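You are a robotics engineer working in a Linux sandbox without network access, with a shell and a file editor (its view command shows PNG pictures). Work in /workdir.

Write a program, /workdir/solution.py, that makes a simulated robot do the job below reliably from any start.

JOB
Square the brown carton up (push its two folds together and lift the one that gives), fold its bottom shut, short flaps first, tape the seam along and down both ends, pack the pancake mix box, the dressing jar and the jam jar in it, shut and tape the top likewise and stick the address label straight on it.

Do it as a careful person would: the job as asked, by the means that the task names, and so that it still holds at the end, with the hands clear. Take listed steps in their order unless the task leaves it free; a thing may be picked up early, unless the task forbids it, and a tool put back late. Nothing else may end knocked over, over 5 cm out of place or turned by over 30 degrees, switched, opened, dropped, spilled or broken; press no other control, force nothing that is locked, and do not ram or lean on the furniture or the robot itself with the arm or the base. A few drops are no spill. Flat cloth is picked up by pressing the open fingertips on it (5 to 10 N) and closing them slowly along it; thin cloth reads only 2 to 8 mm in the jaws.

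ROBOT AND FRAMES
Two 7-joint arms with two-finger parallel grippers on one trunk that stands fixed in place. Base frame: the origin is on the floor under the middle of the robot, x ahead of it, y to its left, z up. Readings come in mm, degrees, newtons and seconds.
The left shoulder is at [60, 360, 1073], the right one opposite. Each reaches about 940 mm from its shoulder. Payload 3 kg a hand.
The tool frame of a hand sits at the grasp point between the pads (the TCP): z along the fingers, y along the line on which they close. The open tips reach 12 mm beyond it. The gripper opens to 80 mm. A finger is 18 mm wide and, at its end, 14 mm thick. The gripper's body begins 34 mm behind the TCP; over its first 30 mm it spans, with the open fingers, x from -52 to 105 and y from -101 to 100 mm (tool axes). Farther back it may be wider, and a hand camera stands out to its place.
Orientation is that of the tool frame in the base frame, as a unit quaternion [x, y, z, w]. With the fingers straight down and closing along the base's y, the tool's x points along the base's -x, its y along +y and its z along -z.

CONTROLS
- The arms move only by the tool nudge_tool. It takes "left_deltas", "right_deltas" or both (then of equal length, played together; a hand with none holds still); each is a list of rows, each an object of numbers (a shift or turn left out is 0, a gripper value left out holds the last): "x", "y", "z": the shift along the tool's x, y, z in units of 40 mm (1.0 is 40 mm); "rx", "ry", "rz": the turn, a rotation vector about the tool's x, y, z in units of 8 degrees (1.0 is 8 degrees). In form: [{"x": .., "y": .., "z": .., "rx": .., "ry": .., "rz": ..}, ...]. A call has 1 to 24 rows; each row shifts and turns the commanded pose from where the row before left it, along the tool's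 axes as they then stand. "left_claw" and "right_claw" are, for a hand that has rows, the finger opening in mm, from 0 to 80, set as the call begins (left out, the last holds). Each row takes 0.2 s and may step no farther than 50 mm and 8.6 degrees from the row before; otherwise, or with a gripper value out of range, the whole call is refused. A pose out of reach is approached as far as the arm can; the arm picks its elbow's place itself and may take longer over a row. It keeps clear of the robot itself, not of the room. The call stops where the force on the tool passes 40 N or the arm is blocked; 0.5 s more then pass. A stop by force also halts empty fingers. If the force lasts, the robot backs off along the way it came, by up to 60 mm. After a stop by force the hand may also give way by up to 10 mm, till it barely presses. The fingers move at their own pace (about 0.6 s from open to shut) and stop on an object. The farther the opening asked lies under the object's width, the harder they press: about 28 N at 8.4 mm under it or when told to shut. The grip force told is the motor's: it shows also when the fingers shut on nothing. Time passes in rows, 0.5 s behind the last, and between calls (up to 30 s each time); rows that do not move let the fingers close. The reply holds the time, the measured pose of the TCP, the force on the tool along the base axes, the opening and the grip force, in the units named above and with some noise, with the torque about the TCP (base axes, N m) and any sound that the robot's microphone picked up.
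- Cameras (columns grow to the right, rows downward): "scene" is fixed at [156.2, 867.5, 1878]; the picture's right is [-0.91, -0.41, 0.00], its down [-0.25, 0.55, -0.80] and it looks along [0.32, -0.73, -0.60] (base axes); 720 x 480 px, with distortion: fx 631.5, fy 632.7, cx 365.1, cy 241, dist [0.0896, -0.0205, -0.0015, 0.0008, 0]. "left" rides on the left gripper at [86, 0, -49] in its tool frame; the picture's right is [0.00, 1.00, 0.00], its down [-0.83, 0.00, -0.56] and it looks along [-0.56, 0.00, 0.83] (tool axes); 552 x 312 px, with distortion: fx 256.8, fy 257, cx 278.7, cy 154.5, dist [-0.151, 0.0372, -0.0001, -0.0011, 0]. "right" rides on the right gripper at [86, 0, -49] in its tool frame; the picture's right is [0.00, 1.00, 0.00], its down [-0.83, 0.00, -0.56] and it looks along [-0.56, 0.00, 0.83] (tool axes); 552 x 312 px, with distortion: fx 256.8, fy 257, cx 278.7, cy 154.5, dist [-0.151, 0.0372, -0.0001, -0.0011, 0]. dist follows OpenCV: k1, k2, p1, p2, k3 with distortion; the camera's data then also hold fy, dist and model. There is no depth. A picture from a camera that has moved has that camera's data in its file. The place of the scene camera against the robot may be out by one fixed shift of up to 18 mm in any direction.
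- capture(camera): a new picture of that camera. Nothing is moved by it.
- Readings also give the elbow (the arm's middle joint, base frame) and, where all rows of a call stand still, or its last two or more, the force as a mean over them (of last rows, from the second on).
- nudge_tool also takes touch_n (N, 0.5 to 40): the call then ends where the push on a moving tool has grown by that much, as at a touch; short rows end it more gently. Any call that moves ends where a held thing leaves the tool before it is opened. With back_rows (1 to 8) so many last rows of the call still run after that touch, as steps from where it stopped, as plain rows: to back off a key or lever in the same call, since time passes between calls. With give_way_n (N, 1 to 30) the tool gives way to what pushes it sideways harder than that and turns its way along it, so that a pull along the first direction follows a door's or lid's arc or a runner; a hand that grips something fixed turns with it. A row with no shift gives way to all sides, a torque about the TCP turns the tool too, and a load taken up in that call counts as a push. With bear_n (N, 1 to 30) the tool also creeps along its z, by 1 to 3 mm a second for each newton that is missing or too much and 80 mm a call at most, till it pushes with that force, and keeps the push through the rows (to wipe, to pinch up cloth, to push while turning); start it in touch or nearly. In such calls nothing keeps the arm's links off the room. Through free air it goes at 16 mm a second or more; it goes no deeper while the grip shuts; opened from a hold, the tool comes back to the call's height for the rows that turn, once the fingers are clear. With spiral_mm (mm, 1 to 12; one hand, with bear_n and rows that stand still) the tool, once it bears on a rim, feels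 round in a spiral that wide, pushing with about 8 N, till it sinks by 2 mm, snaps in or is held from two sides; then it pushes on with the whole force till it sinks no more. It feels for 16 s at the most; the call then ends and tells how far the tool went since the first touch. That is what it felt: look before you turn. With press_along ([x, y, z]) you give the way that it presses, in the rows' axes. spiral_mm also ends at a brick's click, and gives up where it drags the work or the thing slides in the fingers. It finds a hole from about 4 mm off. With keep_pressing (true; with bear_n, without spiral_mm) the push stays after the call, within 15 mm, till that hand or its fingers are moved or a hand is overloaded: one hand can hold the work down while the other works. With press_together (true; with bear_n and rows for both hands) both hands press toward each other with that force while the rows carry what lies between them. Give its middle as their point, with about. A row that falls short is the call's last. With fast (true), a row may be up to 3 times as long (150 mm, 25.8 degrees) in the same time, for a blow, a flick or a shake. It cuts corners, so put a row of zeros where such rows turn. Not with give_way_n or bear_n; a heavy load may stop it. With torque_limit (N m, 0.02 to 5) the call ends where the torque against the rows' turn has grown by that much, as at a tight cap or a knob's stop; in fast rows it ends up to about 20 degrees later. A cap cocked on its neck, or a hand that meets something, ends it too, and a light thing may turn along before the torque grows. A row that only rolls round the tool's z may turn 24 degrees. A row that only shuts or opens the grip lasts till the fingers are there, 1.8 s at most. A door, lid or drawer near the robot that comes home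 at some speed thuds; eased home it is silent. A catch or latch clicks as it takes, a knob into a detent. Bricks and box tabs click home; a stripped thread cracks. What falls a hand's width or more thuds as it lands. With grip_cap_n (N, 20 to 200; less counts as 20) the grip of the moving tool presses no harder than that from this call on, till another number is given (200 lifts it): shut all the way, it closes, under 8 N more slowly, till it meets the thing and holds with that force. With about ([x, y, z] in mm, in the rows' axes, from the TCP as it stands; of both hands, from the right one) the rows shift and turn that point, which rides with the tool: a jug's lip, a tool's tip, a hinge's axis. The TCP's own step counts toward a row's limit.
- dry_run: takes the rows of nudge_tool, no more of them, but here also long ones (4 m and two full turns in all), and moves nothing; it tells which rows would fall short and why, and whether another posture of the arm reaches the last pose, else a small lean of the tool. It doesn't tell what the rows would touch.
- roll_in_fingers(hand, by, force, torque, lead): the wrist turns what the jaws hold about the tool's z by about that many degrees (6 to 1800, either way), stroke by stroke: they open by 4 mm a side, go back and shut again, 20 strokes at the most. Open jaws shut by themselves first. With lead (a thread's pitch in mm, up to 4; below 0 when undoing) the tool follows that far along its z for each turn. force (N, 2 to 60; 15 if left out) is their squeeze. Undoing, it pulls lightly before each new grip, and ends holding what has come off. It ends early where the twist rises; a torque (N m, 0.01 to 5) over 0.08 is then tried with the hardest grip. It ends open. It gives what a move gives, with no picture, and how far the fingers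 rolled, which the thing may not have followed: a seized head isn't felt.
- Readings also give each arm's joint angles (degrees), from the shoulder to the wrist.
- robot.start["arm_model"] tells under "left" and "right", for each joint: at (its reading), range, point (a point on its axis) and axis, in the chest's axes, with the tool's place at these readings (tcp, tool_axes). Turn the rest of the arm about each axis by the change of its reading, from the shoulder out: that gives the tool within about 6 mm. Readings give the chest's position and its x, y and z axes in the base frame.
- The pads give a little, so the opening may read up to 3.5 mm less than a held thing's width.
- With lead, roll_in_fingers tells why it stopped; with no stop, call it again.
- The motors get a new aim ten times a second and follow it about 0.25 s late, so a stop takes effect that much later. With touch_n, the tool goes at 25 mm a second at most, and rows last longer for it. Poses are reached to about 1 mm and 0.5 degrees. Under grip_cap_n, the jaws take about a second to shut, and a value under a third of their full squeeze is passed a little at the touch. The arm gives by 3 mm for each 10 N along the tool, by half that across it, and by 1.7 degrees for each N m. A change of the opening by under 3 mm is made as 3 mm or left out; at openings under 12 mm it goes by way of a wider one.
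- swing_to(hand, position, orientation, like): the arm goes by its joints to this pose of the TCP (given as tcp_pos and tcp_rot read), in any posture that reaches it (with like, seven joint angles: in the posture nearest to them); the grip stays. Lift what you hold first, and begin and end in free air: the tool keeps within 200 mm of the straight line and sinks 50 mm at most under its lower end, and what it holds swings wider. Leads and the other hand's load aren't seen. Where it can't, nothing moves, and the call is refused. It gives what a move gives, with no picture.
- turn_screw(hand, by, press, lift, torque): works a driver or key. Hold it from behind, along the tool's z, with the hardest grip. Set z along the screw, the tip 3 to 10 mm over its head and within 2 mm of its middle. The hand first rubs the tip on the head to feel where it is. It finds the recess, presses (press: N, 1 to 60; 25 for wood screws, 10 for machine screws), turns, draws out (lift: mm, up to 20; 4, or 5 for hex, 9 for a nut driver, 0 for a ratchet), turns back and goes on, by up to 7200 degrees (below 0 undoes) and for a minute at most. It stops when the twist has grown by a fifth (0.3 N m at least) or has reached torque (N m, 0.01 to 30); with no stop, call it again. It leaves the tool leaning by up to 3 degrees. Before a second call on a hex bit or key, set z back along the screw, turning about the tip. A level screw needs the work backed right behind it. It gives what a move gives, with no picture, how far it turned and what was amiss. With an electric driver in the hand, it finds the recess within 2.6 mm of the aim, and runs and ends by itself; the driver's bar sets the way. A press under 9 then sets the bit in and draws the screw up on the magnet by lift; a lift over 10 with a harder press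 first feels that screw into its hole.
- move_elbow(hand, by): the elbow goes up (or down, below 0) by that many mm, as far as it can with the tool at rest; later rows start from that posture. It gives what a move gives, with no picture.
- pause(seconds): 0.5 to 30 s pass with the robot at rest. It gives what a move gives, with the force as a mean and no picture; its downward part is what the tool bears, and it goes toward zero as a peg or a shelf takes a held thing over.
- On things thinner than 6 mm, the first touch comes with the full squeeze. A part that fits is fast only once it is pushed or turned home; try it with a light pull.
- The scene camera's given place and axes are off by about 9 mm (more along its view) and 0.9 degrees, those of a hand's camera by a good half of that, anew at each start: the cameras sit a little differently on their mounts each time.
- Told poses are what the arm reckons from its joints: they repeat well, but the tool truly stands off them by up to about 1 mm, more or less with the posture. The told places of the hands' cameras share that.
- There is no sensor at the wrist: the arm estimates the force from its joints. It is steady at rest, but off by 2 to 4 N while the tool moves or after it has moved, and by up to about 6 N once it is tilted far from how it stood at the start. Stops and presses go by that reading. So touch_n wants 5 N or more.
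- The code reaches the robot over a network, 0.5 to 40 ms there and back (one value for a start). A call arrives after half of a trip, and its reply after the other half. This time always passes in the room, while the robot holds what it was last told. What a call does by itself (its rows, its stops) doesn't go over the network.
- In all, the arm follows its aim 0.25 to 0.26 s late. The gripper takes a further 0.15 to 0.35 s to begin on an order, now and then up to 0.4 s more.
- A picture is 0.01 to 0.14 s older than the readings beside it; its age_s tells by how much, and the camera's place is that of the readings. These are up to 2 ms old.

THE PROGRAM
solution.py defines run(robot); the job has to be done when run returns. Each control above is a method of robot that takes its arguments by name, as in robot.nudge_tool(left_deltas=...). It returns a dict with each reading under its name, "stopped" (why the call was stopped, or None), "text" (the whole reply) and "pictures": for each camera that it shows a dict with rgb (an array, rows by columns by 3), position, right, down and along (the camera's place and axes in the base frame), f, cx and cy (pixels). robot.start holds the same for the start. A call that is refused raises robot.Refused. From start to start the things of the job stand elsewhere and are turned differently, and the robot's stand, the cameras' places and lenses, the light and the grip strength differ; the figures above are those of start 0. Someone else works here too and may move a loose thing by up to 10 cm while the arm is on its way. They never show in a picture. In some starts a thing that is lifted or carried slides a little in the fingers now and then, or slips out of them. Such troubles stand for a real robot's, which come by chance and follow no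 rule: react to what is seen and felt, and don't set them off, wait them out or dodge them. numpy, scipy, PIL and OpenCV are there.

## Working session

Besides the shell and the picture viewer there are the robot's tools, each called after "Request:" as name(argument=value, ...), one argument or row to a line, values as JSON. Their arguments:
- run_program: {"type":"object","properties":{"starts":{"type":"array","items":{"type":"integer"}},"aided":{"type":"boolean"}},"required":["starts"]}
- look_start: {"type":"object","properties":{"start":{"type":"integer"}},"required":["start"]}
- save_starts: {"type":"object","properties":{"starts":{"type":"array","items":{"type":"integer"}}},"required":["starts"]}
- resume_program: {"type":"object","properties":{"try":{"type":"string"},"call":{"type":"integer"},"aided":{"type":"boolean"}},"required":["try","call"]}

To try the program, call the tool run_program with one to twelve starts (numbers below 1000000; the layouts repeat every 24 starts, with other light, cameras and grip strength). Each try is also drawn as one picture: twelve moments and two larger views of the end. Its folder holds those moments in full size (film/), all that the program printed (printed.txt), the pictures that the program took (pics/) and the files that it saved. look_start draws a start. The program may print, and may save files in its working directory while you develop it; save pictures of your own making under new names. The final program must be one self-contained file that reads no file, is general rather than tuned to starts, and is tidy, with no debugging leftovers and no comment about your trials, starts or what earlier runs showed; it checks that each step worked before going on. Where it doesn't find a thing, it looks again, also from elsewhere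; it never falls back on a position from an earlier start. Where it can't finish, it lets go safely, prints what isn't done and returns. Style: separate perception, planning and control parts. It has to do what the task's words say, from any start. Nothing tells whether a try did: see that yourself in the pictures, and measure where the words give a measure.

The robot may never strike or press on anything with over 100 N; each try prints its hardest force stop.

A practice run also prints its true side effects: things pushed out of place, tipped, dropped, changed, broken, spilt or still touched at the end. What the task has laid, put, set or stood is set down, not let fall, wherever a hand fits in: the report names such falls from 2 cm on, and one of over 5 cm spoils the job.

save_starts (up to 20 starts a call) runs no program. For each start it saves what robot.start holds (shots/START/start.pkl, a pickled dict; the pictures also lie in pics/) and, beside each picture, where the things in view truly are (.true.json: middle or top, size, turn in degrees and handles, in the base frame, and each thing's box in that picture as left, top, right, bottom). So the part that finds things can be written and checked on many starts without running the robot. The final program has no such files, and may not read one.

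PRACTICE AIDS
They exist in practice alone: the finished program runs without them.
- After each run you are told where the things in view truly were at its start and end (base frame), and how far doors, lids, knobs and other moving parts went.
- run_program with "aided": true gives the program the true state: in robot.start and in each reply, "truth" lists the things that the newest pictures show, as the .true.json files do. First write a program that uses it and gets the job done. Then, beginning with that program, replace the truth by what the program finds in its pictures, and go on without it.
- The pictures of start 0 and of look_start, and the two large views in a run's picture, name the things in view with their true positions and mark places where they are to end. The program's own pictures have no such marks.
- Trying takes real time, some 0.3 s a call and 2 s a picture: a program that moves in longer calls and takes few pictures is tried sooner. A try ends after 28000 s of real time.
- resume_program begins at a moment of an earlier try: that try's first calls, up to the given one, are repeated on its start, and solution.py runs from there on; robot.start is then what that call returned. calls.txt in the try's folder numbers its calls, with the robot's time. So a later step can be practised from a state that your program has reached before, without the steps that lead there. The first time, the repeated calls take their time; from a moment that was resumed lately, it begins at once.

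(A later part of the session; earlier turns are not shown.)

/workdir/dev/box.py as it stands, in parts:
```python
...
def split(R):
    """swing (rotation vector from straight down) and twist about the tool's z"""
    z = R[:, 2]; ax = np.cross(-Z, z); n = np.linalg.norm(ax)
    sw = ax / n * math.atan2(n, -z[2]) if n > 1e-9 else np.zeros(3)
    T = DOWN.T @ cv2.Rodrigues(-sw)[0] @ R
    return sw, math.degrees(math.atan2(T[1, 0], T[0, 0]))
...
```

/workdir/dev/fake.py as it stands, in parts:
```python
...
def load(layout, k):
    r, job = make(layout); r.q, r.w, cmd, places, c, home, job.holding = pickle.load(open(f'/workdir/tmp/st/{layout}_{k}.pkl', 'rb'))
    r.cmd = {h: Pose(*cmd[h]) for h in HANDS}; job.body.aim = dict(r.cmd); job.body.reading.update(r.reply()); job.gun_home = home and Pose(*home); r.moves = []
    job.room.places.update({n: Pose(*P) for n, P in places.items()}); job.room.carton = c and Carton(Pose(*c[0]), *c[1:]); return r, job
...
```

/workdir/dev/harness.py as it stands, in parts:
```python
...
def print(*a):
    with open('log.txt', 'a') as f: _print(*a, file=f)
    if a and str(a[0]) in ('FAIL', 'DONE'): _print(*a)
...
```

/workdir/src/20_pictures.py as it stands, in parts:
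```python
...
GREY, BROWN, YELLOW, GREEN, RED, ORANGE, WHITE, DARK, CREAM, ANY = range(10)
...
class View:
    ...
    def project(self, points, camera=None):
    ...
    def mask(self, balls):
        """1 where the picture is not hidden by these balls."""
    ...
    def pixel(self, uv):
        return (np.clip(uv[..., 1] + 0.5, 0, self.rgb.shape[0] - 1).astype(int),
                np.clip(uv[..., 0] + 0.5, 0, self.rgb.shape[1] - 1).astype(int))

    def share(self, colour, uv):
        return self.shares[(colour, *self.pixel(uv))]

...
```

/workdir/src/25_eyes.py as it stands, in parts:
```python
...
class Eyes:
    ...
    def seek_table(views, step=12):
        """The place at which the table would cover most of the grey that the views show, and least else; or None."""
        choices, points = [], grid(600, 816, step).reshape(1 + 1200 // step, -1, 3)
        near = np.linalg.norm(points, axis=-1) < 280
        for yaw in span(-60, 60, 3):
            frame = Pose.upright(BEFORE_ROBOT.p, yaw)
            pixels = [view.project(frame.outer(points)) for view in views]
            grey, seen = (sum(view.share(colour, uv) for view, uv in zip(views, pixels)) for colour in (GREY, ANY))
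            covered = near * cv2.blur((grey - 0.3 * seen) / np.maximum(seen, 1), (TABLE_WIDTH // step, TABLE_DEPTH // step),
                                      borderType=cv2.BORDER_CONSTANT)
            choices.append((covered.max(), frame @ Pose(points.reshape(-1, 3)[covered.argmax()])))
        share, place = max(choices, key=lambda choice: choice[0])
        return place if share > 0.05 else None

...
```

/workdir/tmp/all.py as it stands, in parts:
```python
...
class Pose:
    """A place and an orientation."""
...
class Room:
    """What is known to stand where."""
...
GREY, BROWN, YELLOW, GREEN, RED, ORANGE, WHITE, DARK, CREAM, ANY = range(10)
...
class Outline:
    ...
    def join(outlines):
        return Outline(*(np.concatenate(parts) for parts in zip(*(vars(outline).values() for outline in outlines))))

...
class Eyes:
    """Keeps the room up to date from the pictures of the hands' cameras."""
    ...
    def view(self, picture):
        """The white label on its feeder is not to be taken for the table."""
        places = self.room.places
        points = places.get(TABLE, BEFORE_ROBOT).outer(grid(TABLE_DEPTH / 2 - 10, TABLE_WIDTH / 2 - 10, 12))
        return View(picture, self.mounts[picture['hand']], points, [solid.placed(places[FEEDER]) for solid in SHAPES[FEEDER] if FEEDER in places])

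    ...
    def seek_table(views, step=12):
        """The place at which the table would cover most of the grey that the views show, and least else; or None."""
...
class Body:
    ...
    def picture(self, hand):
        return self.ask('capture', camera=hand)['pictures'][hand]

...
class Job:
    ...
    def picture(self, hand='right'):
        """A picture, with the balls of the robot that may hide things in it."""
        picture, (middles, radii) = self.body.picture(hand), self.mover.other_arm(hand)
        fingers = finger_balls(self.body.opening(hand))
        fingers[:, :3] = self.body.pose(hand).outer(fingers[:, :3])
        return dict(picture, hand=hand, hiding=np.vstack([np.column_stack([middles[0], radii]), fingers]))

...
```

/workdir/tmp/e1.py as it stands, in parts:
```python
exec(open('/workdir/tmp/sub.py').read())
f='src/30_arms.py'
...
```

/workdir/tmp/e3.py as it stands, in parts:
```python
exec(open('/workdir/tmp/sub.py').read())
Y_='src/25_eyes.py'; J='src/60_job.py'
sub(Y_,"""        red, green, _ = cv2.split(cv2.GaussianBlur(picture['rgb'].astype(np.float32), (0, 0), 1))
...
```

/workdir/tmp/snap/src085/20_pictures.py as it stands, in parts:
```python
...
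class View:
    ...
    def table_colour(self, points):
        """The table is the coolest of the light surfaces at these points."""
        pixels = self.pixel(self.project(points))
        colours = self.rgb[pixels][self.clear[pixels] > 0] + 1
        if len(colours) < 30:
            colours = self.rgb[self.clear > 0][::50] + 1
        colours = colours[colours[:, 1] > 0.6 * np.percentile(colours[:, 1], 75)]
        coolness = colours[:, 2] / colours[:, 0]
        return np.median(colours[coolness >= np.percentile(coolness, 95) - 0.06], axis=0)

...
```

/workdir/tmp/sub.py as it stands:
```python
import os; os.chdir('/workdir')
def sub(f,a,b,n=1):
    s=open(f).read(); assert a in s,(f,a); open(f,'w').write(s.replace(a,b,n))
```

```bash
cd /workdir && sed -n '/== 9/,$p' runs/092_start77/log.txt | grep -v "NOTE heard\|NOTE cut\| r   tape" | cut -c1-130; echo; sed -n '/== 9/,/== 10/p' runs/092_start80/log.txt | grep "NOTE s\|TROU" | cut -c1-130;  echo; sed -n '/== 3/,/== 4/p;/== 9/,/== 10/p' runs/092_start82/log.txt | grep "NOTE s\|TROU\|cart\|/" | grep -v " r  " | cut -c1-130; head -8 runs/092_start82/log.txt | cut -c1-200
```

```text
== 9 close 1061 call 411
   51 t1073 r   86/86 [ 951.8 -592.1] 88   
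   52 t1088 r   83/100 [ 952.9 -592. ] 88   
   53 t1113 r   84/86 [ 807.4 -669.4] 8   
   54 t1125 r   73/78 [ 808.1 -670.8] 8   
   55 t1145 r   84/86 [ 796.  -677.2] -8   
   56 t1151   232/286 124/256 [ 648.4 -219. ] 0.4 [ -8  -1 -11   1] 92.2   
   57 t1189   218/262 [ 648.5 -218.1] 0.5 [ -8  56 -11   1] 92.2   
   58 t1223   245/274 [ 648.4 -217.2] 0.4 [ -9  56 -10  55] 92.2   
   59 t1298   103/103 [ 648.2 -215.1] -0.4 [90 90 90 90] 92.2   
   60 t1303 r   84/86 [ 796.  -677.8] -8   
   61 t1308 r   66/72 [ 795.7 -677.5] -8   
   62 t1315 NOTE seat [-16.  -17.7] 22.0 28.0
   63 t1333 NOTE seat [-15.6 -16.9] 22.0 28.2
  NOTE stick -44 True 5.0 [ 6.   3.6 -8.4] 22.0
  NOTE stick -27 False 6.5 [ 7.6  3.6 -8.5] 23.3
  NOTE stick -9 True 10.1 [ 8.   3.2 -7. ] 22.4
  NOTE stick -44 True 4.5 [-5.6  2.7 -6.5] 22.0
    heard t1413 ['heard: snap']
   64 t1440 state [-29. -47.  41. 145.  30.  76.  -6.] [-26.  57.   1.  61.  -1.  62. -17.]
  TROUBLE the tape has not stuck all along the seam and down both ends [('close', 2400), ('tape', 2578)]
   65 t1451 r   84/86 [ 796.3 -679.3] -9   
   66 t1457   128/141 130/204 [ 647.6 -210.3] -0.9 [90 90 90 90] 92.2   
   67 t1482 r   84/86 [ 796.4 -679.4] -9   
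   68 t1488 r   65/70 [ 796.5 -679.1] -9   
   69 t1495 NOTE seat [-16.3 -17.5] 22.0 27.8
   70 t1513 NOTE seat [-16.2 -17.6] 22.0 28.2
  NOTE stick -44 True 3.0 [ 6.1  3.9 -7.1] 22.0
  NOTE stick -27 False 4.5 [ 7.8  3.5 -8. ] 23.3
  NOTE stick -9 True 8.2 [ 6.4  3.  -7.3] 22.2
  NOTE stick -44 True 6.0 [-8.3  2.7 -5.8] 22.0
    heard t1593 ['heard: snap']
   71 t1620 state [-12. -40.  29. 146.  19.  71.   4.] [-29.  58.   6.  60.  -5.  62. -14.]
  TROUBLE the tape has not stuck all along the seam and down both ends [('close', 2400), ('tape', 2578)]
   72 t1631 r   83/86 [ 795.9 -681.3] -10   
   73 t1637   130/142 128/204 [ 648.2 -208.8] -0.4 [90 90 90 90] 92.2   
   74 t1661 r   84/86 [ 796.6 -681.5] -10   
   75 t1666 r   65/74 [ 796.5 -681.4] -10   
   76 t1674 NOTE seat [-17.9 -20. ] 22.0 27.8
   77 t1692 NOTE seat [-17.4 -18.4] 22.0 28.2
  NOTE stick -44 True 3.0 [ 6.8  2.2 -7.4] 22.0
  NOTE stick -27 False 4.5 [ 9.1  2.1 -7.3] 23.5
  NOTE stick -9 True 8.2 [ 7.   3.8 -6.1] 22.2
  NOTE stick -44 True 7.5 [-7.6  2.9 -4.9] 25.3
    heard t1770 ['heard: snap']
   78 t1797 state [-12. -39.  28. 146.  19.  70.   4.] [-31.  58.  10.  61.  -9.  62. -12.]
  TROUBLE the tape has not stuck all along the seam and down both ends [('close', 2400), ('tape', 2578)]
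FAIL the tape has not stuck all along the seam and down both ends
 t1805 L [ 402.2  230.4 1101.6] F[ 1.7 -2.1  0. ] w40.0 R [ 431.2 -519.3 1101.7] F[ 0.4 -0.3  0.1] w49.9

   57 t1229 NOTE seat [-6.9 -8.5] 22.0 31.0
   58 t1248 NOTE seat [-6.2 -5.7] 22.0 30.6
  NOTE stick -44 True 5.0 [ 5.2 -1.1 -2.8] 22.0
  NOTE stick -27 False 6.5 [ 7.1 -1.4 -1.4] 23.2
  NOTE stick -9 True 10.1 [ 5.  -0.7 -2.3] 22.5
  NOTE stick -44 True 4.5 [-9.  -0.8 -0.8] 22.0
  TROUBLE the tape has not stuck all along the seam and down both ends [('close', 2400), ('tape', 2578)]
   64 t1410 NOTE seat [-6.9 -7.9] 22.0 31.5
   65 t1428 NOTE seat [-6.6  3.7] 22.0 30.9
   68 t1468 NOTE seat [-6.3 -9.7] 22.0 31.4
   69 t1487 NOTE seat [ -6.3 -10.3] 22.0 30.4
  NOTE stick -44 True 5.0 [ 5.5 -0.3 -2. ] 22.0
  NOTE stick -27 True 5.0 [ 5.  -1.2 -2.5] 22.0
  NOTE stick -9 True 5.0 [ 5.4 -1.6 -2.7] 22.0
  NOTE stick -44 True 6.0 [-10.5  -1.8  -0.7] 24.8

   19 t351 MISS  197/342 146/348 [ 636.9 -212.9] -0.2 [-1 -3  2  2] 88.9   
   20 t362   439/681 270/705 [ 640.5 -213.7] -0.2 [ 0 -1  1  0] 86.2   
   21 t411   254/357 [ 640.5 -213.2] -0.5 [ 0 55 -1 -1] 87.1   
   22 t444   231/306 [ 642.2 -212.9] -0.3 [-1 56 -1 55] 87.4   
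   23 t514   97/102 [ 638.8 -203. ] -0.7 [90 90 90 90] 87.8  BY 11 
   26 t532 NOTE seat [-6.9 -8.5] 21.8 32.1
   27 t558 NOTE seat [ -7.3 -11.3] 21.8 32.2
  NOTE stick -44 True 5.0 [ 3.5 -3.9 -2. ] 21.8
  NOTE stick -27 True 7.0 [ 5.8 -4.3 -3.3] 21.8
  NOTE stick -9 True 7.0 [ 4.6 -4.9 -4.7] 21.8
  NOTE stick -44 True 4.5 [-8.5 -3.1 -2.8] 21.8
   28 t662 MISS  101/141 123/202 [ 638.8 -203. ] -0.7 [90 90 90 90] 87.8   
   29 t668   177/292 198/384 [ 639.6 -219.6] -0.8 [85 90 84 90] 87.7  BY 17 
  TROUBLE the tape does not hold [('close', 2400), ('tape', 2579)]
   32 t692 MISS  112/197 121/203 [ 639.6 -219.6] -0.8 [85 90 84 90] 87.7   
   33 t702   204/388 204/370 [ 639.4 -220.2] -0.6 [84 90 84 90] 87.5   
   34 t767 MISS  15/182 [ 639.4 -220.2] -0.6 [90 90 90 90] 87.8   
   35 t772 MISS  98/227 [ 639.4 -220.2] -0.6 [90 90 90 90] 87.8   
   36 t778   109/222 [ 637.1 -211. ] -2.2 [90 90 90 90] 87.8  BY 9 
   39 t797 NOTE seat [-7.2 -8.5] 21.8 31.8
   40 t822 NOTE seat [-7.2  1.8] 21.8 32.2
   43 t861 NOTE seat [-5.9 -6.8] 21.8 32.0
   44 t885 NOTE seat [ -6.7 -11.5] 21.8 32.4
  NOTE stick -44 True 7.0 [ 6.4 -3.3 -3.2] 21.8
  NOTE stick -27 True 7.0 [ 4.8 -3.3 -4.3] 21.8
  NOTE stick -9 True 7.0 [ 4.9 -3.2 -4.8] 21.8
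  NOTE stick -44 True 4.5 [-8.7 -2.9 -2.1] 21.8
   45 t988   93/127 113/189 [ 636.  -196.3] -3.6 [90 90 90 90] 87.8  BY 15 
   76 t1511   222/292 127/272 [ 647.4 -214.3] 0.2 [ -7   0 -13  -1] 92.2   
   77 t1548   211/256 [ 646.3 -213.1] 0.3 [ -8  56 -12   1] 92.2   
   78 t1581   245/273 [ 647.  -212.6] 0.1 [ -8  56 -11  56] 92.2   
   79 t1651   104/104 [ 646.5 -207.8] -1.0 [90 90 90 90] 92.2   
   82 t1668 NOTE seat [-6.9 -9.1] 21.8 32.3
   83 t1687 NOTE seat [ -7.  -10.8] 21.8 32.1
  NOTE stick -44 True 3.0 [ 3.9 -3.3 -2.9] 21.8
  NOTE stick -27 False 4.5 [ 5.5 -3.1 -2.5] 23.4
  NOTE stick -9 True 8.2 [ 3.  -3.4 -4.1] 22.4
  NOTE stick -44 True 4.5 [-10.6  -3.4  -2.7] 21.8
  TROUBLE the tape has not stuck all along the seam and down both ends [('close', 2400), ('tape', 2578)]
   86 t1813 MISS  108/143 128/206 [ 646.5 -207.8] -1.0 [90 90 90 90] 92.2   
   87 t1822   237/294 228/384 [ 647.7 -200.5] -1.9 [90 90 90 90] 92.2   
   90 t1866 NOTE seat [-6.9 -7.9] 21.8 32.5
   91 t1883 NOTE seat [ -7.3 -11.3] 21.8 31.8
  NOTE stick -44 True 3.0 [ 3.1 -3.7 -3.4] 21.8
  NOTE stick -27 True 3.0 [ 3.8 -1.9 -5.7] 21.8
  NOTE stick -9 True 3.0 [ 1.9 -2.9 -5.5] 21.8
  NOTE stick -44 True 6.0 [-10.7  -4.1  -1.4] 21.8
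   92 t1986 MISS  94/142 114/198 [ 647.7 -200.5] -1.9 [90 90 90 90] 92.2   
   93 t1994   229/294 234/398 [ 649.3 -196.6] -1.0 [90 90 90 90] 92.2   
== 0 survey 0 call 0
    1 t9 survey 3 False  22/73 15/95 15/189 11/101 24/31 25/30 291/888
    2 t16 survey 4 False  20/122 19/120 25/279 30/108 31/46 38/45 406/1225
    3 t16 survey 4 False  20/122 19/120 25/279 30/108 31/46 38/45 406/1225
    4 t35 survey 5 False  38/164 25/159 27/325 42/119 49/63 40/61 415/1330
    5 t53 survey 6 False  45/191 27/198 30/397 16/210 54/78 52/76 450/1586
    6 t53 survey 6 False  45/191 27/198 30/397 16/210 54/78 52/76 450/1586
    7 t53 state [ 30. -35.  -8. 147.  -5.  67.  25.] [ -1.  10.   8. 104.  -1.  65. -23.]
```

View /workdir/runs/092_start77/film.png

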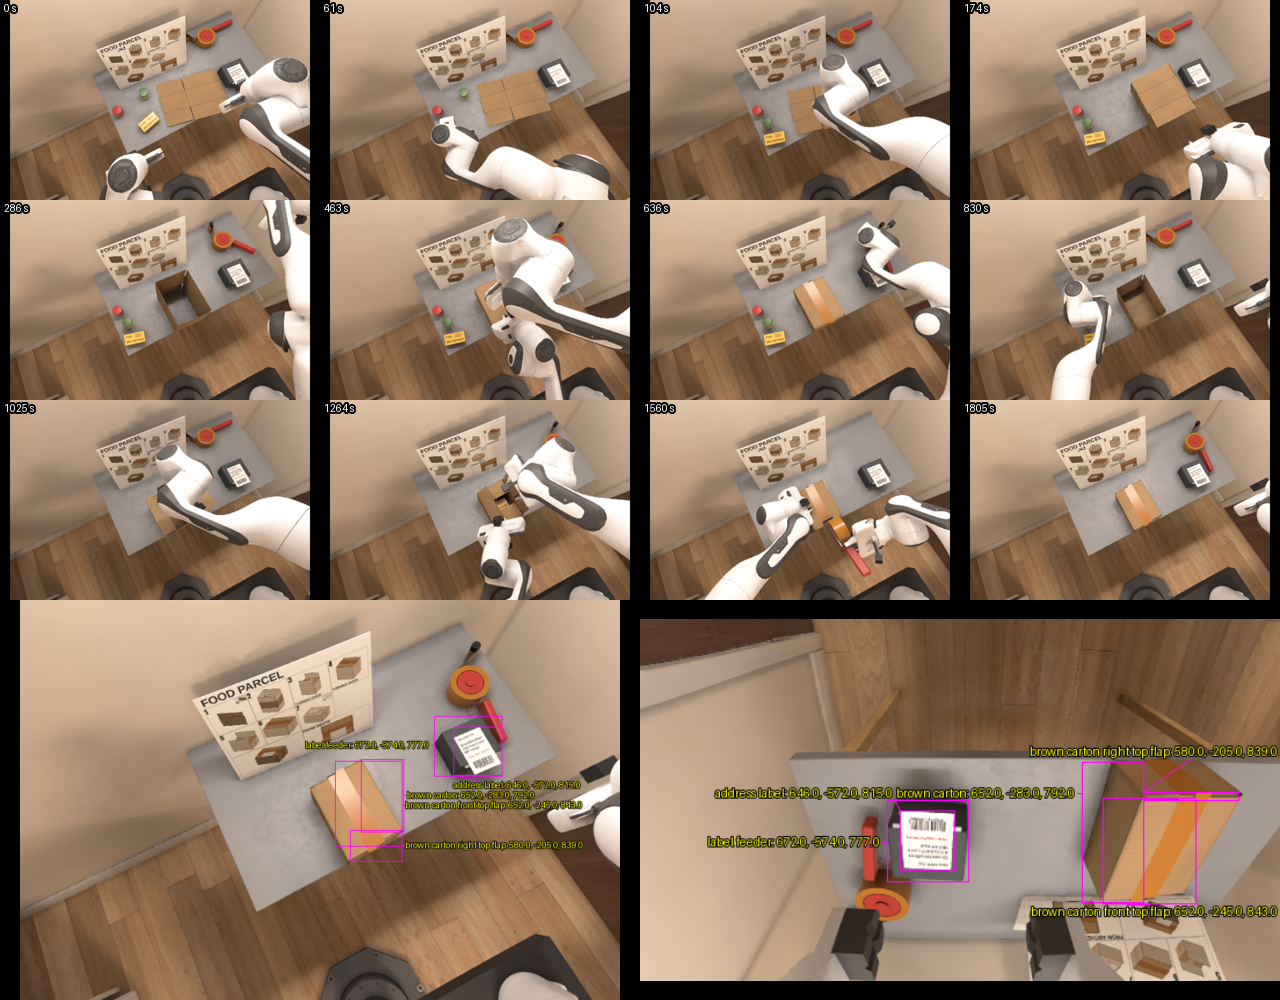

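```bash
cd /workdir && for s in 83 94 95 87; do echo "-- $s"; grep -E "NOTE (seat|stick|cut|heard [rs]{1,4}$)|heard t" runs/092_start$s/log.txt | cut -c1-70 | tail -n $([ $s = 87 ] && echo 30 || echo 9) | head -10; done; grep -c MISS runs/092_start*/log.txt | tr '\n' ' '; cat tmp/vw.py | head -20; python3 tmp/vw.py 3 0.75 runs/092_start82/look001.pkl runs/092_start82/look028.pkl runs/092_start82/look029.pkl runs/092_start82/look036.pkl; cat src/20_pictures.py | sed -n 1,125p
```

```text
-- 83
   57 t1217 NOTE seat [-13.8 -14.6] 22.0 21.5
   58 t1236 NOTE seat [-13.6  -7.6] 22.0 21.2
  NOTE stick -44 True 19.0 [ 6.4  1.  -2.7] 23.4
  NOTE stick -27 True 21.0 [ 4.5  0.3 -4.9] 23.8
  NOTE stick -9 True 21.0 [ 4.3  1.1 -4.2] 23.8
  NOTE stick -44 True 4.5 [-8.4  0.8 -2.4] 24.9
    heard t1314 ['heard: snap']
  NOTE heard rs
  NOTE cut True
-- 94
   58 t1239 NOTE seat [-10.1 -11.4] 22.1 24.1
   59 t1257 NOTE seat [-9.7 -9.3] 21.9 23.7
  NOTE stick -44 True 5.0 [ 3.9  3.9 -7.4] 22.1
  NOTE stick -27 True 5.0 [ 1.2  4.4 -7.6] 22.1
  NOTE stick -9 True 5.0 [ 2.7  4.1 -8.2] 22.1
  NOTE stick -44 True 4.5 [-9.1  3.8 -5.3] 22.1
    heard t1330 ['heard: snap']
  NOTE heard srs
  NOTE cut True
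-- 95
   69 t1426 NOTE seat [-19.5 -20.8] 21.9 22.8
   70 t1446 NOTE seat [-18.9 -18.4] 21.9 23.3
  NOTE stick -44 True 3.0 [ 2.3 -2.9 -4.5] 21.9
  NOTE stick -27 True 3.0 [ 3.  -1.7 -5.7] 21.9
  NOTE stick -9 True 3.0 [ 3.1 -1.6 -6.1] 21.9
  NOTE stick -44 True 4.5 [-7.5 -1.4 -2.8] 21.9
    heard t1518 ['heard: snap']
  NOTE heard srs
  NOTE cut True
-- 87
   17 t414 NOTE seat [-13.7 -13.6] 21.9 37.2
   18 t440 NOTE seat [-13.6 -12.7] 21.9 37.3
  NOTE stick -44 True 9.0 [ 8.9  1.3 -2.8] 21.9
  NOTE stick -27 True 9.0 [ 7.8  0.8 -4.2] 21.9
  NOTE stick -9 True 9.0 [ 6.2  0.8 -4.3] 21.9
  NOTE stick -44 False 6.0 [-5.7  2.2  3.3] 26.5
    heard t513 ['heard: snap']
  NOTE heard rs
  NOTE cut True
   24 t596 NOTE seat [-14.9 -14.2] 21.9 37.4
runs/092_start76/log.txt:0 runs/092_start77/log.txt:1 runs/092_start80/log.txt:0 runs/092_start82/log.txt:11 runs/092_start83/log.txt:1 runs/092_start86/log.txt:0 runs/092_start87/log.txt:0 runs/092_start89/log.txt:2 runs/092_start91/log.txt:0 runs/092_start92/log.txt:1 runs/092_start94/log.txt:3 runs/092_start95/log.txt:3 """vw.py cols scale file[:i] ... -> tmp/m.png"""
import pickle,glob,cv2,sys,numpy as np
cols,scale=int(sys.argv[1]),float(sys.argv[2]); ims=[]
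for a in sys.argv[3:]:
    f,*i=a.split(':')
    vs=pickle.load(open(f,'rb'))['views']
    ims+=[cv2.resize(cv2.imdecode(v['png'],1)[:,:,::-1],None,fx=scale,fy=scale,interpolation=cv2.INTER_AREA) for v in ([vs[int(i[0])]] if i else vs)]
ims+=[ims[0]*0]*(-len(ims)%cols)
cv2.imwrite('/workdir/tmp/m.png',np.vstack([np.hstack(ims[i:i+cols]) for i in range(0,len(ims),cols)]))
# =============================================================================================
# Perception: pictures, and outlines that are fitted to them
# =============================================================================================

GREY, BROWN, YELLOW, GREEN, RED, ORANGE, WHITE, DARK, CREAM, ANY = range(10)
COLOURS = {             # hue, saturation, and brightness against the table's: limits for none, full, full, none
    GREY: (None, (-1, 0, 0.08, 0.14), (0.4, 0.6, 1.25, 1.5)),
    BROWN: ((14, 23, 42, 50), (0.22, 0.33, 0.72, 0.85), (0.1, 0.25, 8, 9)),
    YELLOW: ((36, 42, 95, 110), (0.07, 0.16, 1, 2), (0.6, 0.9, 8, 9)),
    GREEN: ((70, 90, 150, 170), (0.08, 0.18, 1, 2), (0.1, 0.25, 8, 9)),
    RED: ((-25, -14, 10, 18), (0.16, 0.3, 1, 2), (0.3, 0.6, 8, 9)),
    ORANGE: ((10, 18, 38, 45), (0.12, 0.26, 1, 2), (0.5, 0.8, 8, 9)),
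    WHITE: (None, (-1, 0, 0.1, 0.2), (1.05, 1.25, 8, 9)),
    DARK: (None, (-1, 0, 0.3, 0.5), (-1, 0, 0.6, 0.8)),
    CREAM: (None, (0, 0.04, 0.25, 0.35), (0.8, 1.05, 8, 9)),
    ANY: (None, None, None),
}


class Outline:
    """Points on the edges of faces, each with the edge's direction, the way into the face and the face's colour."""

    def __init__(self, points, along, inward, colours):
        self.points, self.along, self.inward, self.colours = points, along, inward, colours

    @staticmethod
    def join(outlines):
        return Outline(*(np.concatenate(parts) for parts in zip(*(vars(outline).values() for outline in outlines))))

    @staticmethod
    def lines(corners, colour, spacing=9, normal=Z):
        """Edges from corner to corner, anticlockwise round a face."""
        edges = []
        for a, b in zip(np.array(corners[:-1], float), np.array(corners[1:], float)):
            count = max(2, round(np.linalg.norm(b - a) / spacing))
            along = np.tile(unit(b - a), (count, 1))
            edges.append(Outline(a + np.outer((np.arange(count) + 0.5) / count, b - a), along, np.cross(normal, along), np.full(count, colour)))
        return Outline.join(edges)

    @staticmethod
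    def rectangle(x, y, z, colour, spacing=9):
        return Outline.lines([(x[i], y[j], z) for i, j in ((0, 0), (1, 0), (1, 1), (0, 1), (0, 0))], colour, spacing)

    @staticmethod
    def circle(middle, radius, colour, count=28):
        outward = np.array([heading(360 * k / count) for k in range(count)])
        return Outline(middle + radius * outward, np.cross(Z, outward), -outward, np.full(count, colour))

    def placed(self, pose):
        return Outline(pose.outer(self.points), self.along @ pose.R.T, self.inward @ pose.R.T, self.colours)

    def part(self, chosen):
        return Outline(*(values[chosen] for values in vars(self).values()))


class View:
    """A picture of a hand's camera, with its colours measured against the table's grey."""

    def __init__(self, picture, mount, table_points, covering=()):
        left, _, right = np.linalg.svd(np.column_stack([picture[axis] for axis in ('right', 'down', 'along')]))
        self.told = Pose(picture['position'], left @ right)
        self.camera = self.told @ mount
        self.focus, self.middle = vec(picture['f'], picture['fy']), vec(picture['cx'], picture['cy'])
        self.lens = picture['dist']
        self.rgb = cv2.GaussianBlur(picture['rgb'].astype(np.float32), (0, 0), 0.7)
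        self.clear = self.mask(picture['hiding'])
        self.rgb /= self.table_colour(table_points[self.shows(table_points, covering)])
        hue, saturation, brightness = cv2.split(cv2.cvtColor(self.rgb, cv2.COLOR_RGB2HSV))
        self.shares = np.ones((len(COLOURS), *hue.shape), np.float32) * self.clear
        for colour, limits in COLOURS.items():
            for values, limit in zip((wrap(hue), saturation, brightness), limits):
                self.shares[colour] *= np.interp(values, limit, (0, 1, 1, 0)) if limit else 1

    def project(self, points, camera=None):
        local = (camera or self.camera).inner(points)
        flat = np.clip(local[..., :2] / np.maximum(local[..., 2:], 1), -3, 3)
        x, y, (k1, k2, p1, p2, k3) = flat[..., 0], flat[..., 1], self.lens
        r = x * x + y * y
        radial = 1 + r * (k1 + r * (k2 + r * k3))
        bent = np.stack([x * radial + 2 * p1 * x * y + p2 * (r + 2 * x * x), y * radial + p1 * (r + 2 * y * y) + 2 * p2 * x * y], -1)
        return bent * self.focus + self.middle

    def scale(self, points):
        """Pixels to the mm."""
        return self.focus[0] / np.maximum((points - self.camera.p) @ self.camera.z, 40)

    def mask(self, balls):
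        """1 where the picture is not hidden by these balls."""
        clear = np.zeros(self.rgb.shape[:2], np.float32)
        clear[3:-3, 3:-3] = 1
        for ball in balls[self.camera.inner(balls[:, :3])[:, 2] > balls[:, 3]]:
            rim = Pose(ball[:3], axes(ball[:3] - self.camera.p, self.camera.y)).outer(Outline.circle(0 * Z, ball[3] + 2, ANY).points)
            cv2.fillPoly(clear, [self.project(rim).astype(np.int32)], 0)
        return clear

    def pixel(self, uv):
        return (np.clip(uv[..., 1] + 0.5, 0, self.rgb.shape[0] - 1).astype(int),
                np.clip(uv[..., 0] + 0.5, 0, self.rgb.shape[1] - 1).astype(int))

    def share(self, colour, uv):
        return self.shares[(colour, *self.pixel(uv))]

    def table_colour(self, points):
        """The table is the coolest of the light surfaces at these points, but for glaring ones."""
        colours = self.rgb[self.pixel(self.project(points))] + 1
        glaring = colours.max(axis=1, initial=0) > 240
        colours = colours[~glaring] if 2 * glaring.sum() < len(colours) else colours
        if len(colours) < 30:
            colours = self.rgb[self.clear > 0][::50] + 1
        colours = colours[colours[:, 1] > 0.6 * np.percentile(colours[:, 1], 75)]
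        coolness = colours[:, 2] / colours[:, 0]
        return np.median(colours[coolness >= np.percentile(coolness, 95) - 0.06], axis=0)

    def shows(self, points, solids):
        """Which points are in the picture and not behind a solid."""
        shown = self.clear[self.pixel(self.project(points))] > 0
        for solid in solids:
            start = solid.pose.inner(points)
            sight = solid.pose.inner(self.camera.p) - start + 1e-9
            cuts = np.array([(side * (solid.half - 0.6) - start) / sight for side in (-1, 1)])
            enters, leaves = cuts.min(axis=0).max(axis=1), cuts.max(axis=0).min(axis=1)
            shown &= (enters > leaves) | (leaves < 0) | (enters > 1)
        return shown

    def weights(self, points):
```

View /workdir/tmp/m.png

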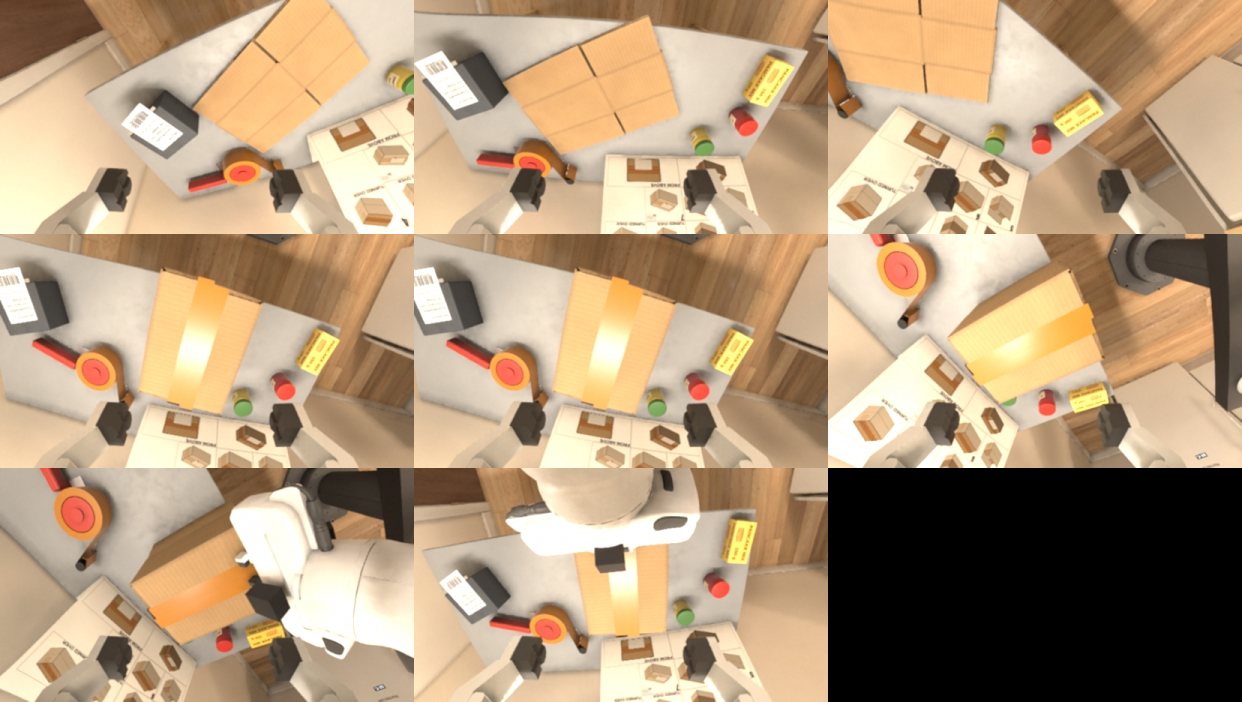

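```bash
cd /workdir && sed -n 8,14p runs/092_start82/log.txt | cut -c1-260; grep -h "survey\|mount" runs/092_start{77,80,83,86,87,89,91,92,94,95}/log.txt | grep -v "^==" | cut -c1-125; sed -n 125,219p src/20_pictures.py; grep -n "SURVEY_VIEWS\s*=\|CALIBRATING_VIEWS\s*=" -A1 src/*.py | cut -c1-200
```

```text
    7 t53 state [ 30. -35.  -8. 147.  -5.  67.  25.] [ -1.  10.   8. 104.  -1.  65. -23.]
  TROUBLE not all things are to be seen [('survey', 2100)]
  survey 3 True  49/75 74/75 165/176 55/72 24/45 18/30 589/794
    8 t111 6  2094/2596 mount [ 5.1  3.  -4.7] [-0.   0.3 -0.3] tabl [ 792.3 -328.4] 0 leaf [960.4 -97.5] 3 labe [ 685.1 -631.9] 21 tape [ 928.7 -552.7] 90 panc [620.5  47.4] -9 dres [803.7 -61. ] 0 jam  [728.2  27.1] 0
== 1 square_up 111 call 28
    9 t118 r   36/36 [620.1  48.4] -8   
   10 t122 r   32/36 [620.5  48.6] -8   
  survey 3 True  90/95 84/84 157/159 72/72 28/34 30/30 624/777
    1 t37 7  2283/2928 mount [ 3. -4.  2.] [ 0.1  0.1 -0.1] tabl [ 793.4 -330.4] -0 leaf [ 948.7 -184.9] -4 labe [ 672.8 -573
  survey 3 True  72/101 64/84 149/173 38/74 25/30 25/29 589/790
    1 t39 6  2246/2605 mount [ 0.8  0.6 -6.8] [-0.2 -0.2  0.6] tabl [ 793.2 -331.4] -0 leaf [ 972.3 -120.9] -0 labe [ 713.2 -
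  survey 3 True  88/102 64/84 166/172 72/72 26/30 27/29 623/788
    1 t38 6  2109/2589 mount [-0.1  3.2  4.1] [0.1 0.2 0.2] tabl [ 791.2 -329.4] 0 leaf [ 969.9 -119.2] 0 labe [ 712.5 -614.1
  survey 3 True  96/101 84/84 170/172 72/72 34/36 30/30 669/786
    1 t39 6  2197/2575 mount [-3.1 -0.2  0.7] [-0.5 -0.   0. ] tabl [ 792.4 -333.2] -0 leaf [ 971.4 -122.8] -0 labe [ 712.  -
  survey 3 True  97/99 84/84 175/176 72/72 30/30 30/30 653/775
    1 t40 6  2217/2587 mount [-0.8  0.4  2.6] [0.  0.1 0.1] tabl [ 793.9 -333. ] 0 leaf [ 933.6 -158.9] -4 labe [ 719.5 -650.
  survey 3 True  81/102 62/84 150/172 38/72 22/30 20/30 510/813
    1 t38 6  2174/2592 mount [-2.9 -3.8 -8.5] [ 0.4  0.3 -0.2] tabl [ 792.5 -332.1] -0 leaf [ 971.8 -121.2] -0 labe [ 712.3 -
  survey 3 True  71/100 64/84 117/166 57/72 20/37 17/31 473/828
    1 t40 6  2277/2713 mount [ 4.  -1.9 -9.9] [-0.2  0.8  0.4] tabl [ 791.9 -329.7] 0 leaf [ 970.5 -118.8] 0 labe [ 754.6 -58
  survey 3 True  85/102 84/84 147/175 72/72 30/30 30/30 527/732
    1 t38 7  2324/2937 mount [ 0.   2.5 -4.1] [-0.4 -0.6  0.4] tabl [ 791.8 -329.5] -0 leaf [970.  -90.4] -0 labe [ 752.3 -59
  survey 3 True  77/106 81/84 157/172 72/72 28/30 30/30 544/730
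    1 t37 7  2262/2906 mount [-1.2  3.5 -0.1] [-0.5  0.2  0.2] tabl [ 791.4 -329.6] 0 leaf [ 940.9 -130.1] 7 labe [ 687.2 -62
  survey 3 True  81/103 57/84 122/172 62/72 21/41 18/30 431/776
    1 t40 6  2064/2594 mount [ 3.5  6.6 11.5] [-0.3  0.2  0.3] tabl [ 791.4 -329.3] 0 leaf [ 970.8 -119.9] -0 labe [ 711.7 -6
    def weights(self, points):
        """Edges that fall together in the picture share one weight."""
        uv = self.project(points).astype(np.float32)
        return 1 / np.exp(-np.square(uv[:, None] - uv).sum(axis=-1) / 50).sum(axis=1)

    def trace(self, points, along, inward):
        """Where edge points lie in the picture, and the ways out of their faces there."""
        uv = self.project(points)
        direction = self.project(points + along) - uv
        normal = direction[..., ::-1] * (1, -1) / (np.linalg.norm(direction, axis=-1, keepdims=True) + 1e-9)
        return uv, normal * np.where((normal * (self.project(points + inward) - uv)).sum(axis=-1, keepdims=True) > 0, -1, 1)

    def evidence(self, points, along, inward, colours, slack):
        """How much each edge point has its colour within and another one without, slack mm from it."""
        uv, normal = self.trace(points, along, inward)
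        across = normal * np.maximum(1.6, slack * self.scale(points))[..., None]
        within, without = self.rgb[self.pixel(uv - across)], self.rgb[self.pixel(uv + across)]
        contrast = np.abs(within - without).sum(axis=-1) / (within + without + 0.2).sum(axis=-1)
        return self.share(colours, uv - across) * self.share(ANY, uv + across) * np.tanh(contrast / 0.1)

    def unevenness(self, points):
        """How much the colours at some points of one face differ."""
        colours = self.rgb[self.pixel(self.project(points))]
        usual = np.median(colours, axis=0) if len(points) else np.ones(3)
        return np.tanh((np.abs(colours - usual).sum(axis=1) / usual.sum() / 0.25) ** 2) @ self.weights(points)

    def edges(self, outline, reach):
        """For each edge point the clearest edge within reach pixels: its place, its normal and how clear it is."""
        uv, normal = self.trace(outline.points, outline.along, outline.inward)
        offsets = np.arange(-reach - 3, reach + 3.1, 0.5)
        line = uv[:, None] + normal[:, None] * offsets[:, None]
        profile = sum(cv2.remap(self.rgb, (line + normal[:, None, ::-1] * (aside, -aside)).astype(np.float32), None, cv2.INTER_LINEAR)
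                      for aside in (-1.5, 0, 1.5))
        slope = np.linalg.norm(profile[:, 2:] - profile[:, :-2], axis=-1) / 3
        before, peak, after = slope[:, 4:-6], slope[:, 5:-5], slope[:, 6:-4]
        clearness = np.tanh(peak / 0.08) * (peak >= np.maximum(before, after)) * self.share(outline.colours[:, None], line[:, 2:-10])
        best = (np.arange(len(uv)), (clearness * (1 - 0.4 * (offsets[6:-6] / reach) ** 2)).argmax(axis=1))
        finer = (after - before)[best] / (4 * (2 * peak - before - after)[best] + 1e-9)
        return uv + normal * (offsets[6:-6][best[1]] + np.clip(finer, -0.25, 0.25))[:, None], normal, clearness[best]


def search(sights, about, shifts, turns, step):
    """The change (x, y, turn about a point) with which a thing suits the views best.

    sights lists each view with the thing's outline and the weights of its points; step is that of the shifts."""
    changes = np.array([(*shift[:2], angle) for shift in shifts for angle in turns], float)
    steps = vec(step, step, turns[1] - turns[0] if len(turns) > 1 else 0)
    around = np.unique(np.array(list(itertools.product((-1, 0, 1), repeat=3))) * (steps > 0), axis=0)

    def suits(changes):
        spins, total = np.array([turn(Z, angle).T for angle in changes[:, 2]]), 0
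        for view, outline, weights in sights:
            points, along, inward = np.stack([outline.points - about, outline.along, outline.inward])[:, None] @ spins
            points = points + about + (changes * (1, 1, 0))[:, None]
            total += (view.evidence(points, along, inward, outline.colours, 0.8 * steps[0]) * weights).sum(axis=1)
        return total
    while True:
        scores = np.concatenate([suits(changes[first:first + 2000]) for first in range(0, len(changes), 2000)])
        changes = changes[np.argsort(-scores)[:24]]
        if steps[0] <= 2.5:
            return changes[0]
        steps /= 2
        changes = np.unique((changes[:, None] + around * steps).reshape(-1, 3), axis=0)


def adjust(model, spreads, views, shown, reaches=(4, 3, 2, 2)):
    """Fits the changes of a model to the edges in the views, and tells for each view which edge points agree.

    model(changes) gives the outline and the cameras; shown tells which of its points each view shows."""
    changes, spreads = np.zeros(len(spreads)), np.array(spreads, float)
    used = [k for k in range(len(views)) if shown[k].any()]
    for reach in reaches if used else ():
        outline, cameras = model(changes)
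        for view, camera in zip(views, cameras):
            view.camera = camera
        found = [views[k].edges(outline.part(shown[k]), reach) for k in used]
        places, normals, clearness = (np.concatenate(parts) for parts in zip(*found))

        def misses(changes):
            outline, cameras = model(changes)
            return ((np.vstack([views[k].project(outline.points[shown[k]], cameras[k]) for k in used]) - places) * normals).sum(axis=1)
        miss = misses(changes)
        slopes = np.column_stack([misses(changes + 0.1 * one) - miss for one in np.eye(len(changes))]) / 0.1
        step = np.zeros(len(changes))
        for width in (reach, reach / 2, reach / 3, reach / 3):
            weights = clearness / (1 + ((miss + slopes @ step) / width) ** 2) ** 2
            step = -np.linalg.solve(slopes.T * weights @ slopes + np.diag(4 / spreads ** 2),
                                    slopes.T * weights @ miss + 4 * changes / spreads ** 2)
        changes = changes + step
    agreeing = np.zeros(np.shape(shown), bool)
    if used:
        agreeing[np.array(shown)] = (clearness > 0.3) & (np.abs(miss + slopes @ step) < 1.5)
    return changes, agreeing


src/40_plans.py:323:SURVEY_VIEWS = ((-60, -280, -25), (-20, -20, 5), (-80, 240, 40),              # the target on the table, and the azimuth
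src/40_plans.py-324-                (60, -330, 0), (60, 330, 55), (-120, 0, 25), (0, -200, 30), (0, 200, 15))
src/40_plans.py:325:CALIBRATING_VIEWS = ((170, 8, 340), (85, 24, 400), (0, 0, 280), (-80, 24, 340))              # azimuth, slant, distance
src/40_plans.py-326-OTHER_VIEWS = ((0, 0, 0), (45, 10, 0), (-45, 10, 0), (-20, 5, 30), (20, 5, 0), (0, 15, 130), (-20, 25, 60), (-80, 0, 0), (80, 0, 0))
```

```bash
cd /workdir && cat > tmp/t31.py <<'E'
import glob, pickle, sys, time
exec(''.join(open(f).read() for f in sorted(glob.glob('/workdir/src/*.py'))))
np.set_printoptions(precision=1, suppress=True, linewidth=200)
def views(f):
    d = pickle.load(open(f, 'rb'))
    for v in d['views']: v['rgb'] = cv2.imdecode(v.pop('png'), 1)
    return d
d = views('/workdir/runs/092_start82/look001.pkl')
print({n[:4]: (Pose(*P).p[:2], round(Pose(*P).yaw)) for n, P in d['after']['places'].items()})
e = Eyes(Room()); V = [e.view(p) for p in d['views']]
ims = [np.hstack([(np.clip(v.rgb * 150, 0, 255)[:, :, ::-1]).astype(np.uint8), cv2.cvtColor((v.shares[GREY] * 255).astype(np.uint8), cv2.COLOR_GRAY2BGR)]) for v in V]
cv2.imwrite('/workdir/tmp/m.png', cv2.resize(np.vstack(ims), None, fx=0.6, fy=0.6))
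t = e.seek_table(V); print(t.p, t.yaw)
E
OMP_NUM_THREADS=1 python3 tmp/t31.py
```

```text
{'tabl': (array([1013. , -111.6]), -60), 'leaf': (array([1238. ,  -50.2]), -71), 'dres': (array([801.3, -70.3]), -60), 'jam ': (array([726.7,  13.9]), -60)}
[1013.  -111.6  740. ] -59.99999999999999
```

View /workdir/tmp/m.png

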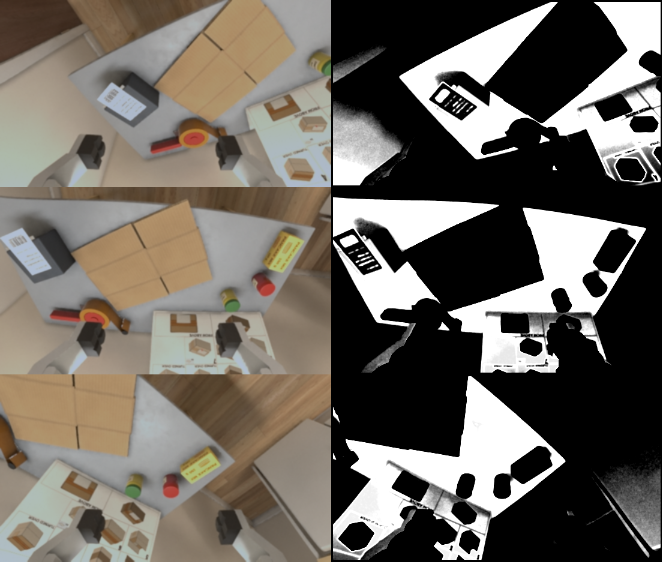

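```bash
cd /workdir && python3 - <<'E'
exec(open('/workdir/tmp/sub.py').read())
f='src/20_pictures.py'
sub(f,"""        self.clear = self.mask(picture['hiding'])
""","""        self.clear, self.glaring = self.mask(picture['hiding']), self.rgb.max(axis=2) > 240
""")
sub(f,"""        colours = self.rgb[self.pixel(self.project(points))] + 1
        glaring = colours.max(axis=1, initial=0) > 240
""","""        pixels = self.pixel(self.project(points))
        colours, glaring = self.rgb[pixels] + 1, self.glaring[pixels]
""")
f='src/25_eyes.py'
sub(f,"""            grey, seen = (sum(view.share(colour, uv) for view, uv in zip(views, pixels)) for colour in (GREY, ANY))
""","""            grey, seen = (sum(view.share(colour, uv) * ~view.glaring[view.pixel(uv)] for view, uv in zip(views, pixels))
                          for colour in (GREY, ANY))
""")
E
cat > tmp/t31.py <<'E'
import glob, pickle, sys, time
exec(''.join(open(f).read() for f in sorted(glob.glob('/workdir/src/*.py'))))
np.set_printoptions(precision=0, suppress=True, linewidth=200)
def views(f):
    d = pickle.load(open(f, 'rb'))
    for v in d['views']: v['rgb'] = cv2.imdecode(v.pop('png'), 1)
    return d
for f in sorted(glob.glob('/workdir/runs/0[89][259]_start*/look001.pkl')):
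    d = views(f)
    if d['kind'] not in ('survey', 'calibrate'): continue
    e = Eyes(Room()); V = [e.view(p) for p in d['views'][:3]]
    t = e.seek_table(V); g = np.mean([v.glaring.mean() for v in V])
    for v in V: v.glaring[:] = False
    o = e.seek_table(V)
    print(f.split('/')[-2], 'new', t and (t.p[:2], round(t.yaw)), 'old', o.p[:2], round(o.yaw), 'glare %.2f' % g)
E
OMP_NUM_THREADS=1 python3 tmp/t31.py | sed 's/array//g'
```

```text
082_start0 new (([ 784., -332.]), 3) old [ 784. -332.] 3 glare 0.00
082_start1 new (([ 780., -332.]), 0) old [ 780. -332.] 0 glare 0.02
082_start12 new (([ 792., -344.]), 0) old [ 792. -344.] 0 glare 0.01
082_start14 new (([ 780., -332.]), 0) old [ 780. -332.] 0 glare 0.03
082_start16 new (([ 780., -344.]), 0) old [ 780. -344.] 0 glare 0.00
082_start17 new (([ 780., -344.]), 0) old [ 780. -344.] 0 glare 0.07
082_start2 new (([ 780., -332.]), 0) old [ 780. -332.] 0 glare 0.02
082_start3 new (([ 792., -344.]), 0) old [ 792. -344.] 0 glare 0.00
082_start5 new (([ 792., -332.]), 0) old [ 792. -332.] 0 glare 0.03
082_start7 new (([ 792., -332.]), 0) old [ 792. -332.] 0 glare 0.13
082_start8 new (([ 792., -332.]), 0) old [ 792. -332.] 0 glare 0.07
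082_start9 new (([ 780., -332.]), 0) old [ 780. -332.] 0 glare 0.03
085_start24 new (([ 792., -320.]), 0) old [ 792. -320.] 0 glare 0.03
085_start26 new (([ 792., -344.]), 0) old [ 792. -344.] 0 glare 0.03
085_start27 new (([ 792., -332.]), 0) old [ 792. -332.] 0 glare 0.04
085_start29 new (([ 780., -344.]), 0) old [ 780. -344.] 0 glare 0.06
085_start32 new (([ 780., -332.]), 0) old [ 780. -332.] 0 glare 0.01
085_start33 new (([ 792., -332.]), 0) old [ 792. -332.] 0 glare 0.12
085_start34 new (([ 780., -332.]), 0) old [ 780. -332.] 0 glare 0.07
085_start35 new (([ 792., -332.]), 0) old [ 792. -332.] 0 glare 0.00
085_start38 new (([ 780., -332.]), 0) old [ 780. -332.] 0 glare 0.04
085_start41 new (([ 780., -332.]), 0) old [ 780. -332.] 0 glare 0.00
085_start45 new (([ 792., -344.]), 0) old [ 792. -344.] 0 glare 0.02
085_start46 new (([ 780., -332.]), 0) old [ 780. -332.] 0 glare 0.03
089_start48 new (([ 792., -344.]), 0) old [ 792. -344.] 0 glare 0.01
089_start49 new (([ 792., -332.]), 0) old [ 792. -332.] 0 glare 0.01
089_start50 new (([ 780., -332.]), 0) old [ 780. -332.] 0 glare 0.03
089_start51 new (([ 792., -332.]), 0) old [ 792. -332.] 0 glare 0.03
089_start55 new (([ 792., -332.]), 0) old [ 792. -332.] 0 glare 0.02
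089_start57 new (([ 780., -332.]), 0) old [ 780. -332.] 0 glare 0.04
089_start60 new (([ 780., -344.]), 0) old [ 780. -344.] 0 glare 0.02
089_start62 new (([ 780., -356.]), 0) old [ 780. -356.] 0 glare 0.03
089_start64 new (([ 792., -332.]), 0) old [ 792. -332.] 0 glare 0.13
089_start66 new (([ 792., -332.]), 0) old [ 792. -332.] 0 glare 0.00
089_start68 new (([ 792., -332.]), 0) old [ 792. -332.] 0 glare 0.19
089_start69 new (([ 780., -332.]), 0) old [ 780. -332.] 0 glare 0.04
092_start76 new (([ 835., -138.]), 39) old [ 835. -138.] 39 glare 0.02
092_start77 new (([ 792., -344.]), 0) old [ 792. -344.] 0 glare 0.00
092_start80 new (([ 792., -332.]), 0) old [ 792. -332.] 0 glare 0.01
092_start82 new (([ 792., -332.]), 0) old [1013. -112.] -60 glare 0.32
092_start83 new (([ 780., -332.]), 0) old [ 780. -332.] 0 glare 0.19
092_start86 new (([ 780., -332.]), 0) old [ 780. -332.] 0 glare 0.11
092_start87 new (([ 784., -332.]), 3) old [ 784. -344.] 3 glare 0.03
092_start89 new (([ 792., -332.]), 0) old [ 792. -332.] 0 glare 0.02
092_start91 new (([ 792., -344.]), 0) old [ 792. -344.] 0 glare 0.07
092_start92 new (([ 780., -320.]), 0) old [ 780. -320.] 0 glare 0.03
092_start94 new (([ 780., -332.]), 0) old [ 780. -332.] 0 glare 0.02
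092_start95 new (([ 768., -332.]), 0) old [ 768. -332.] 0 glare 0.00
```

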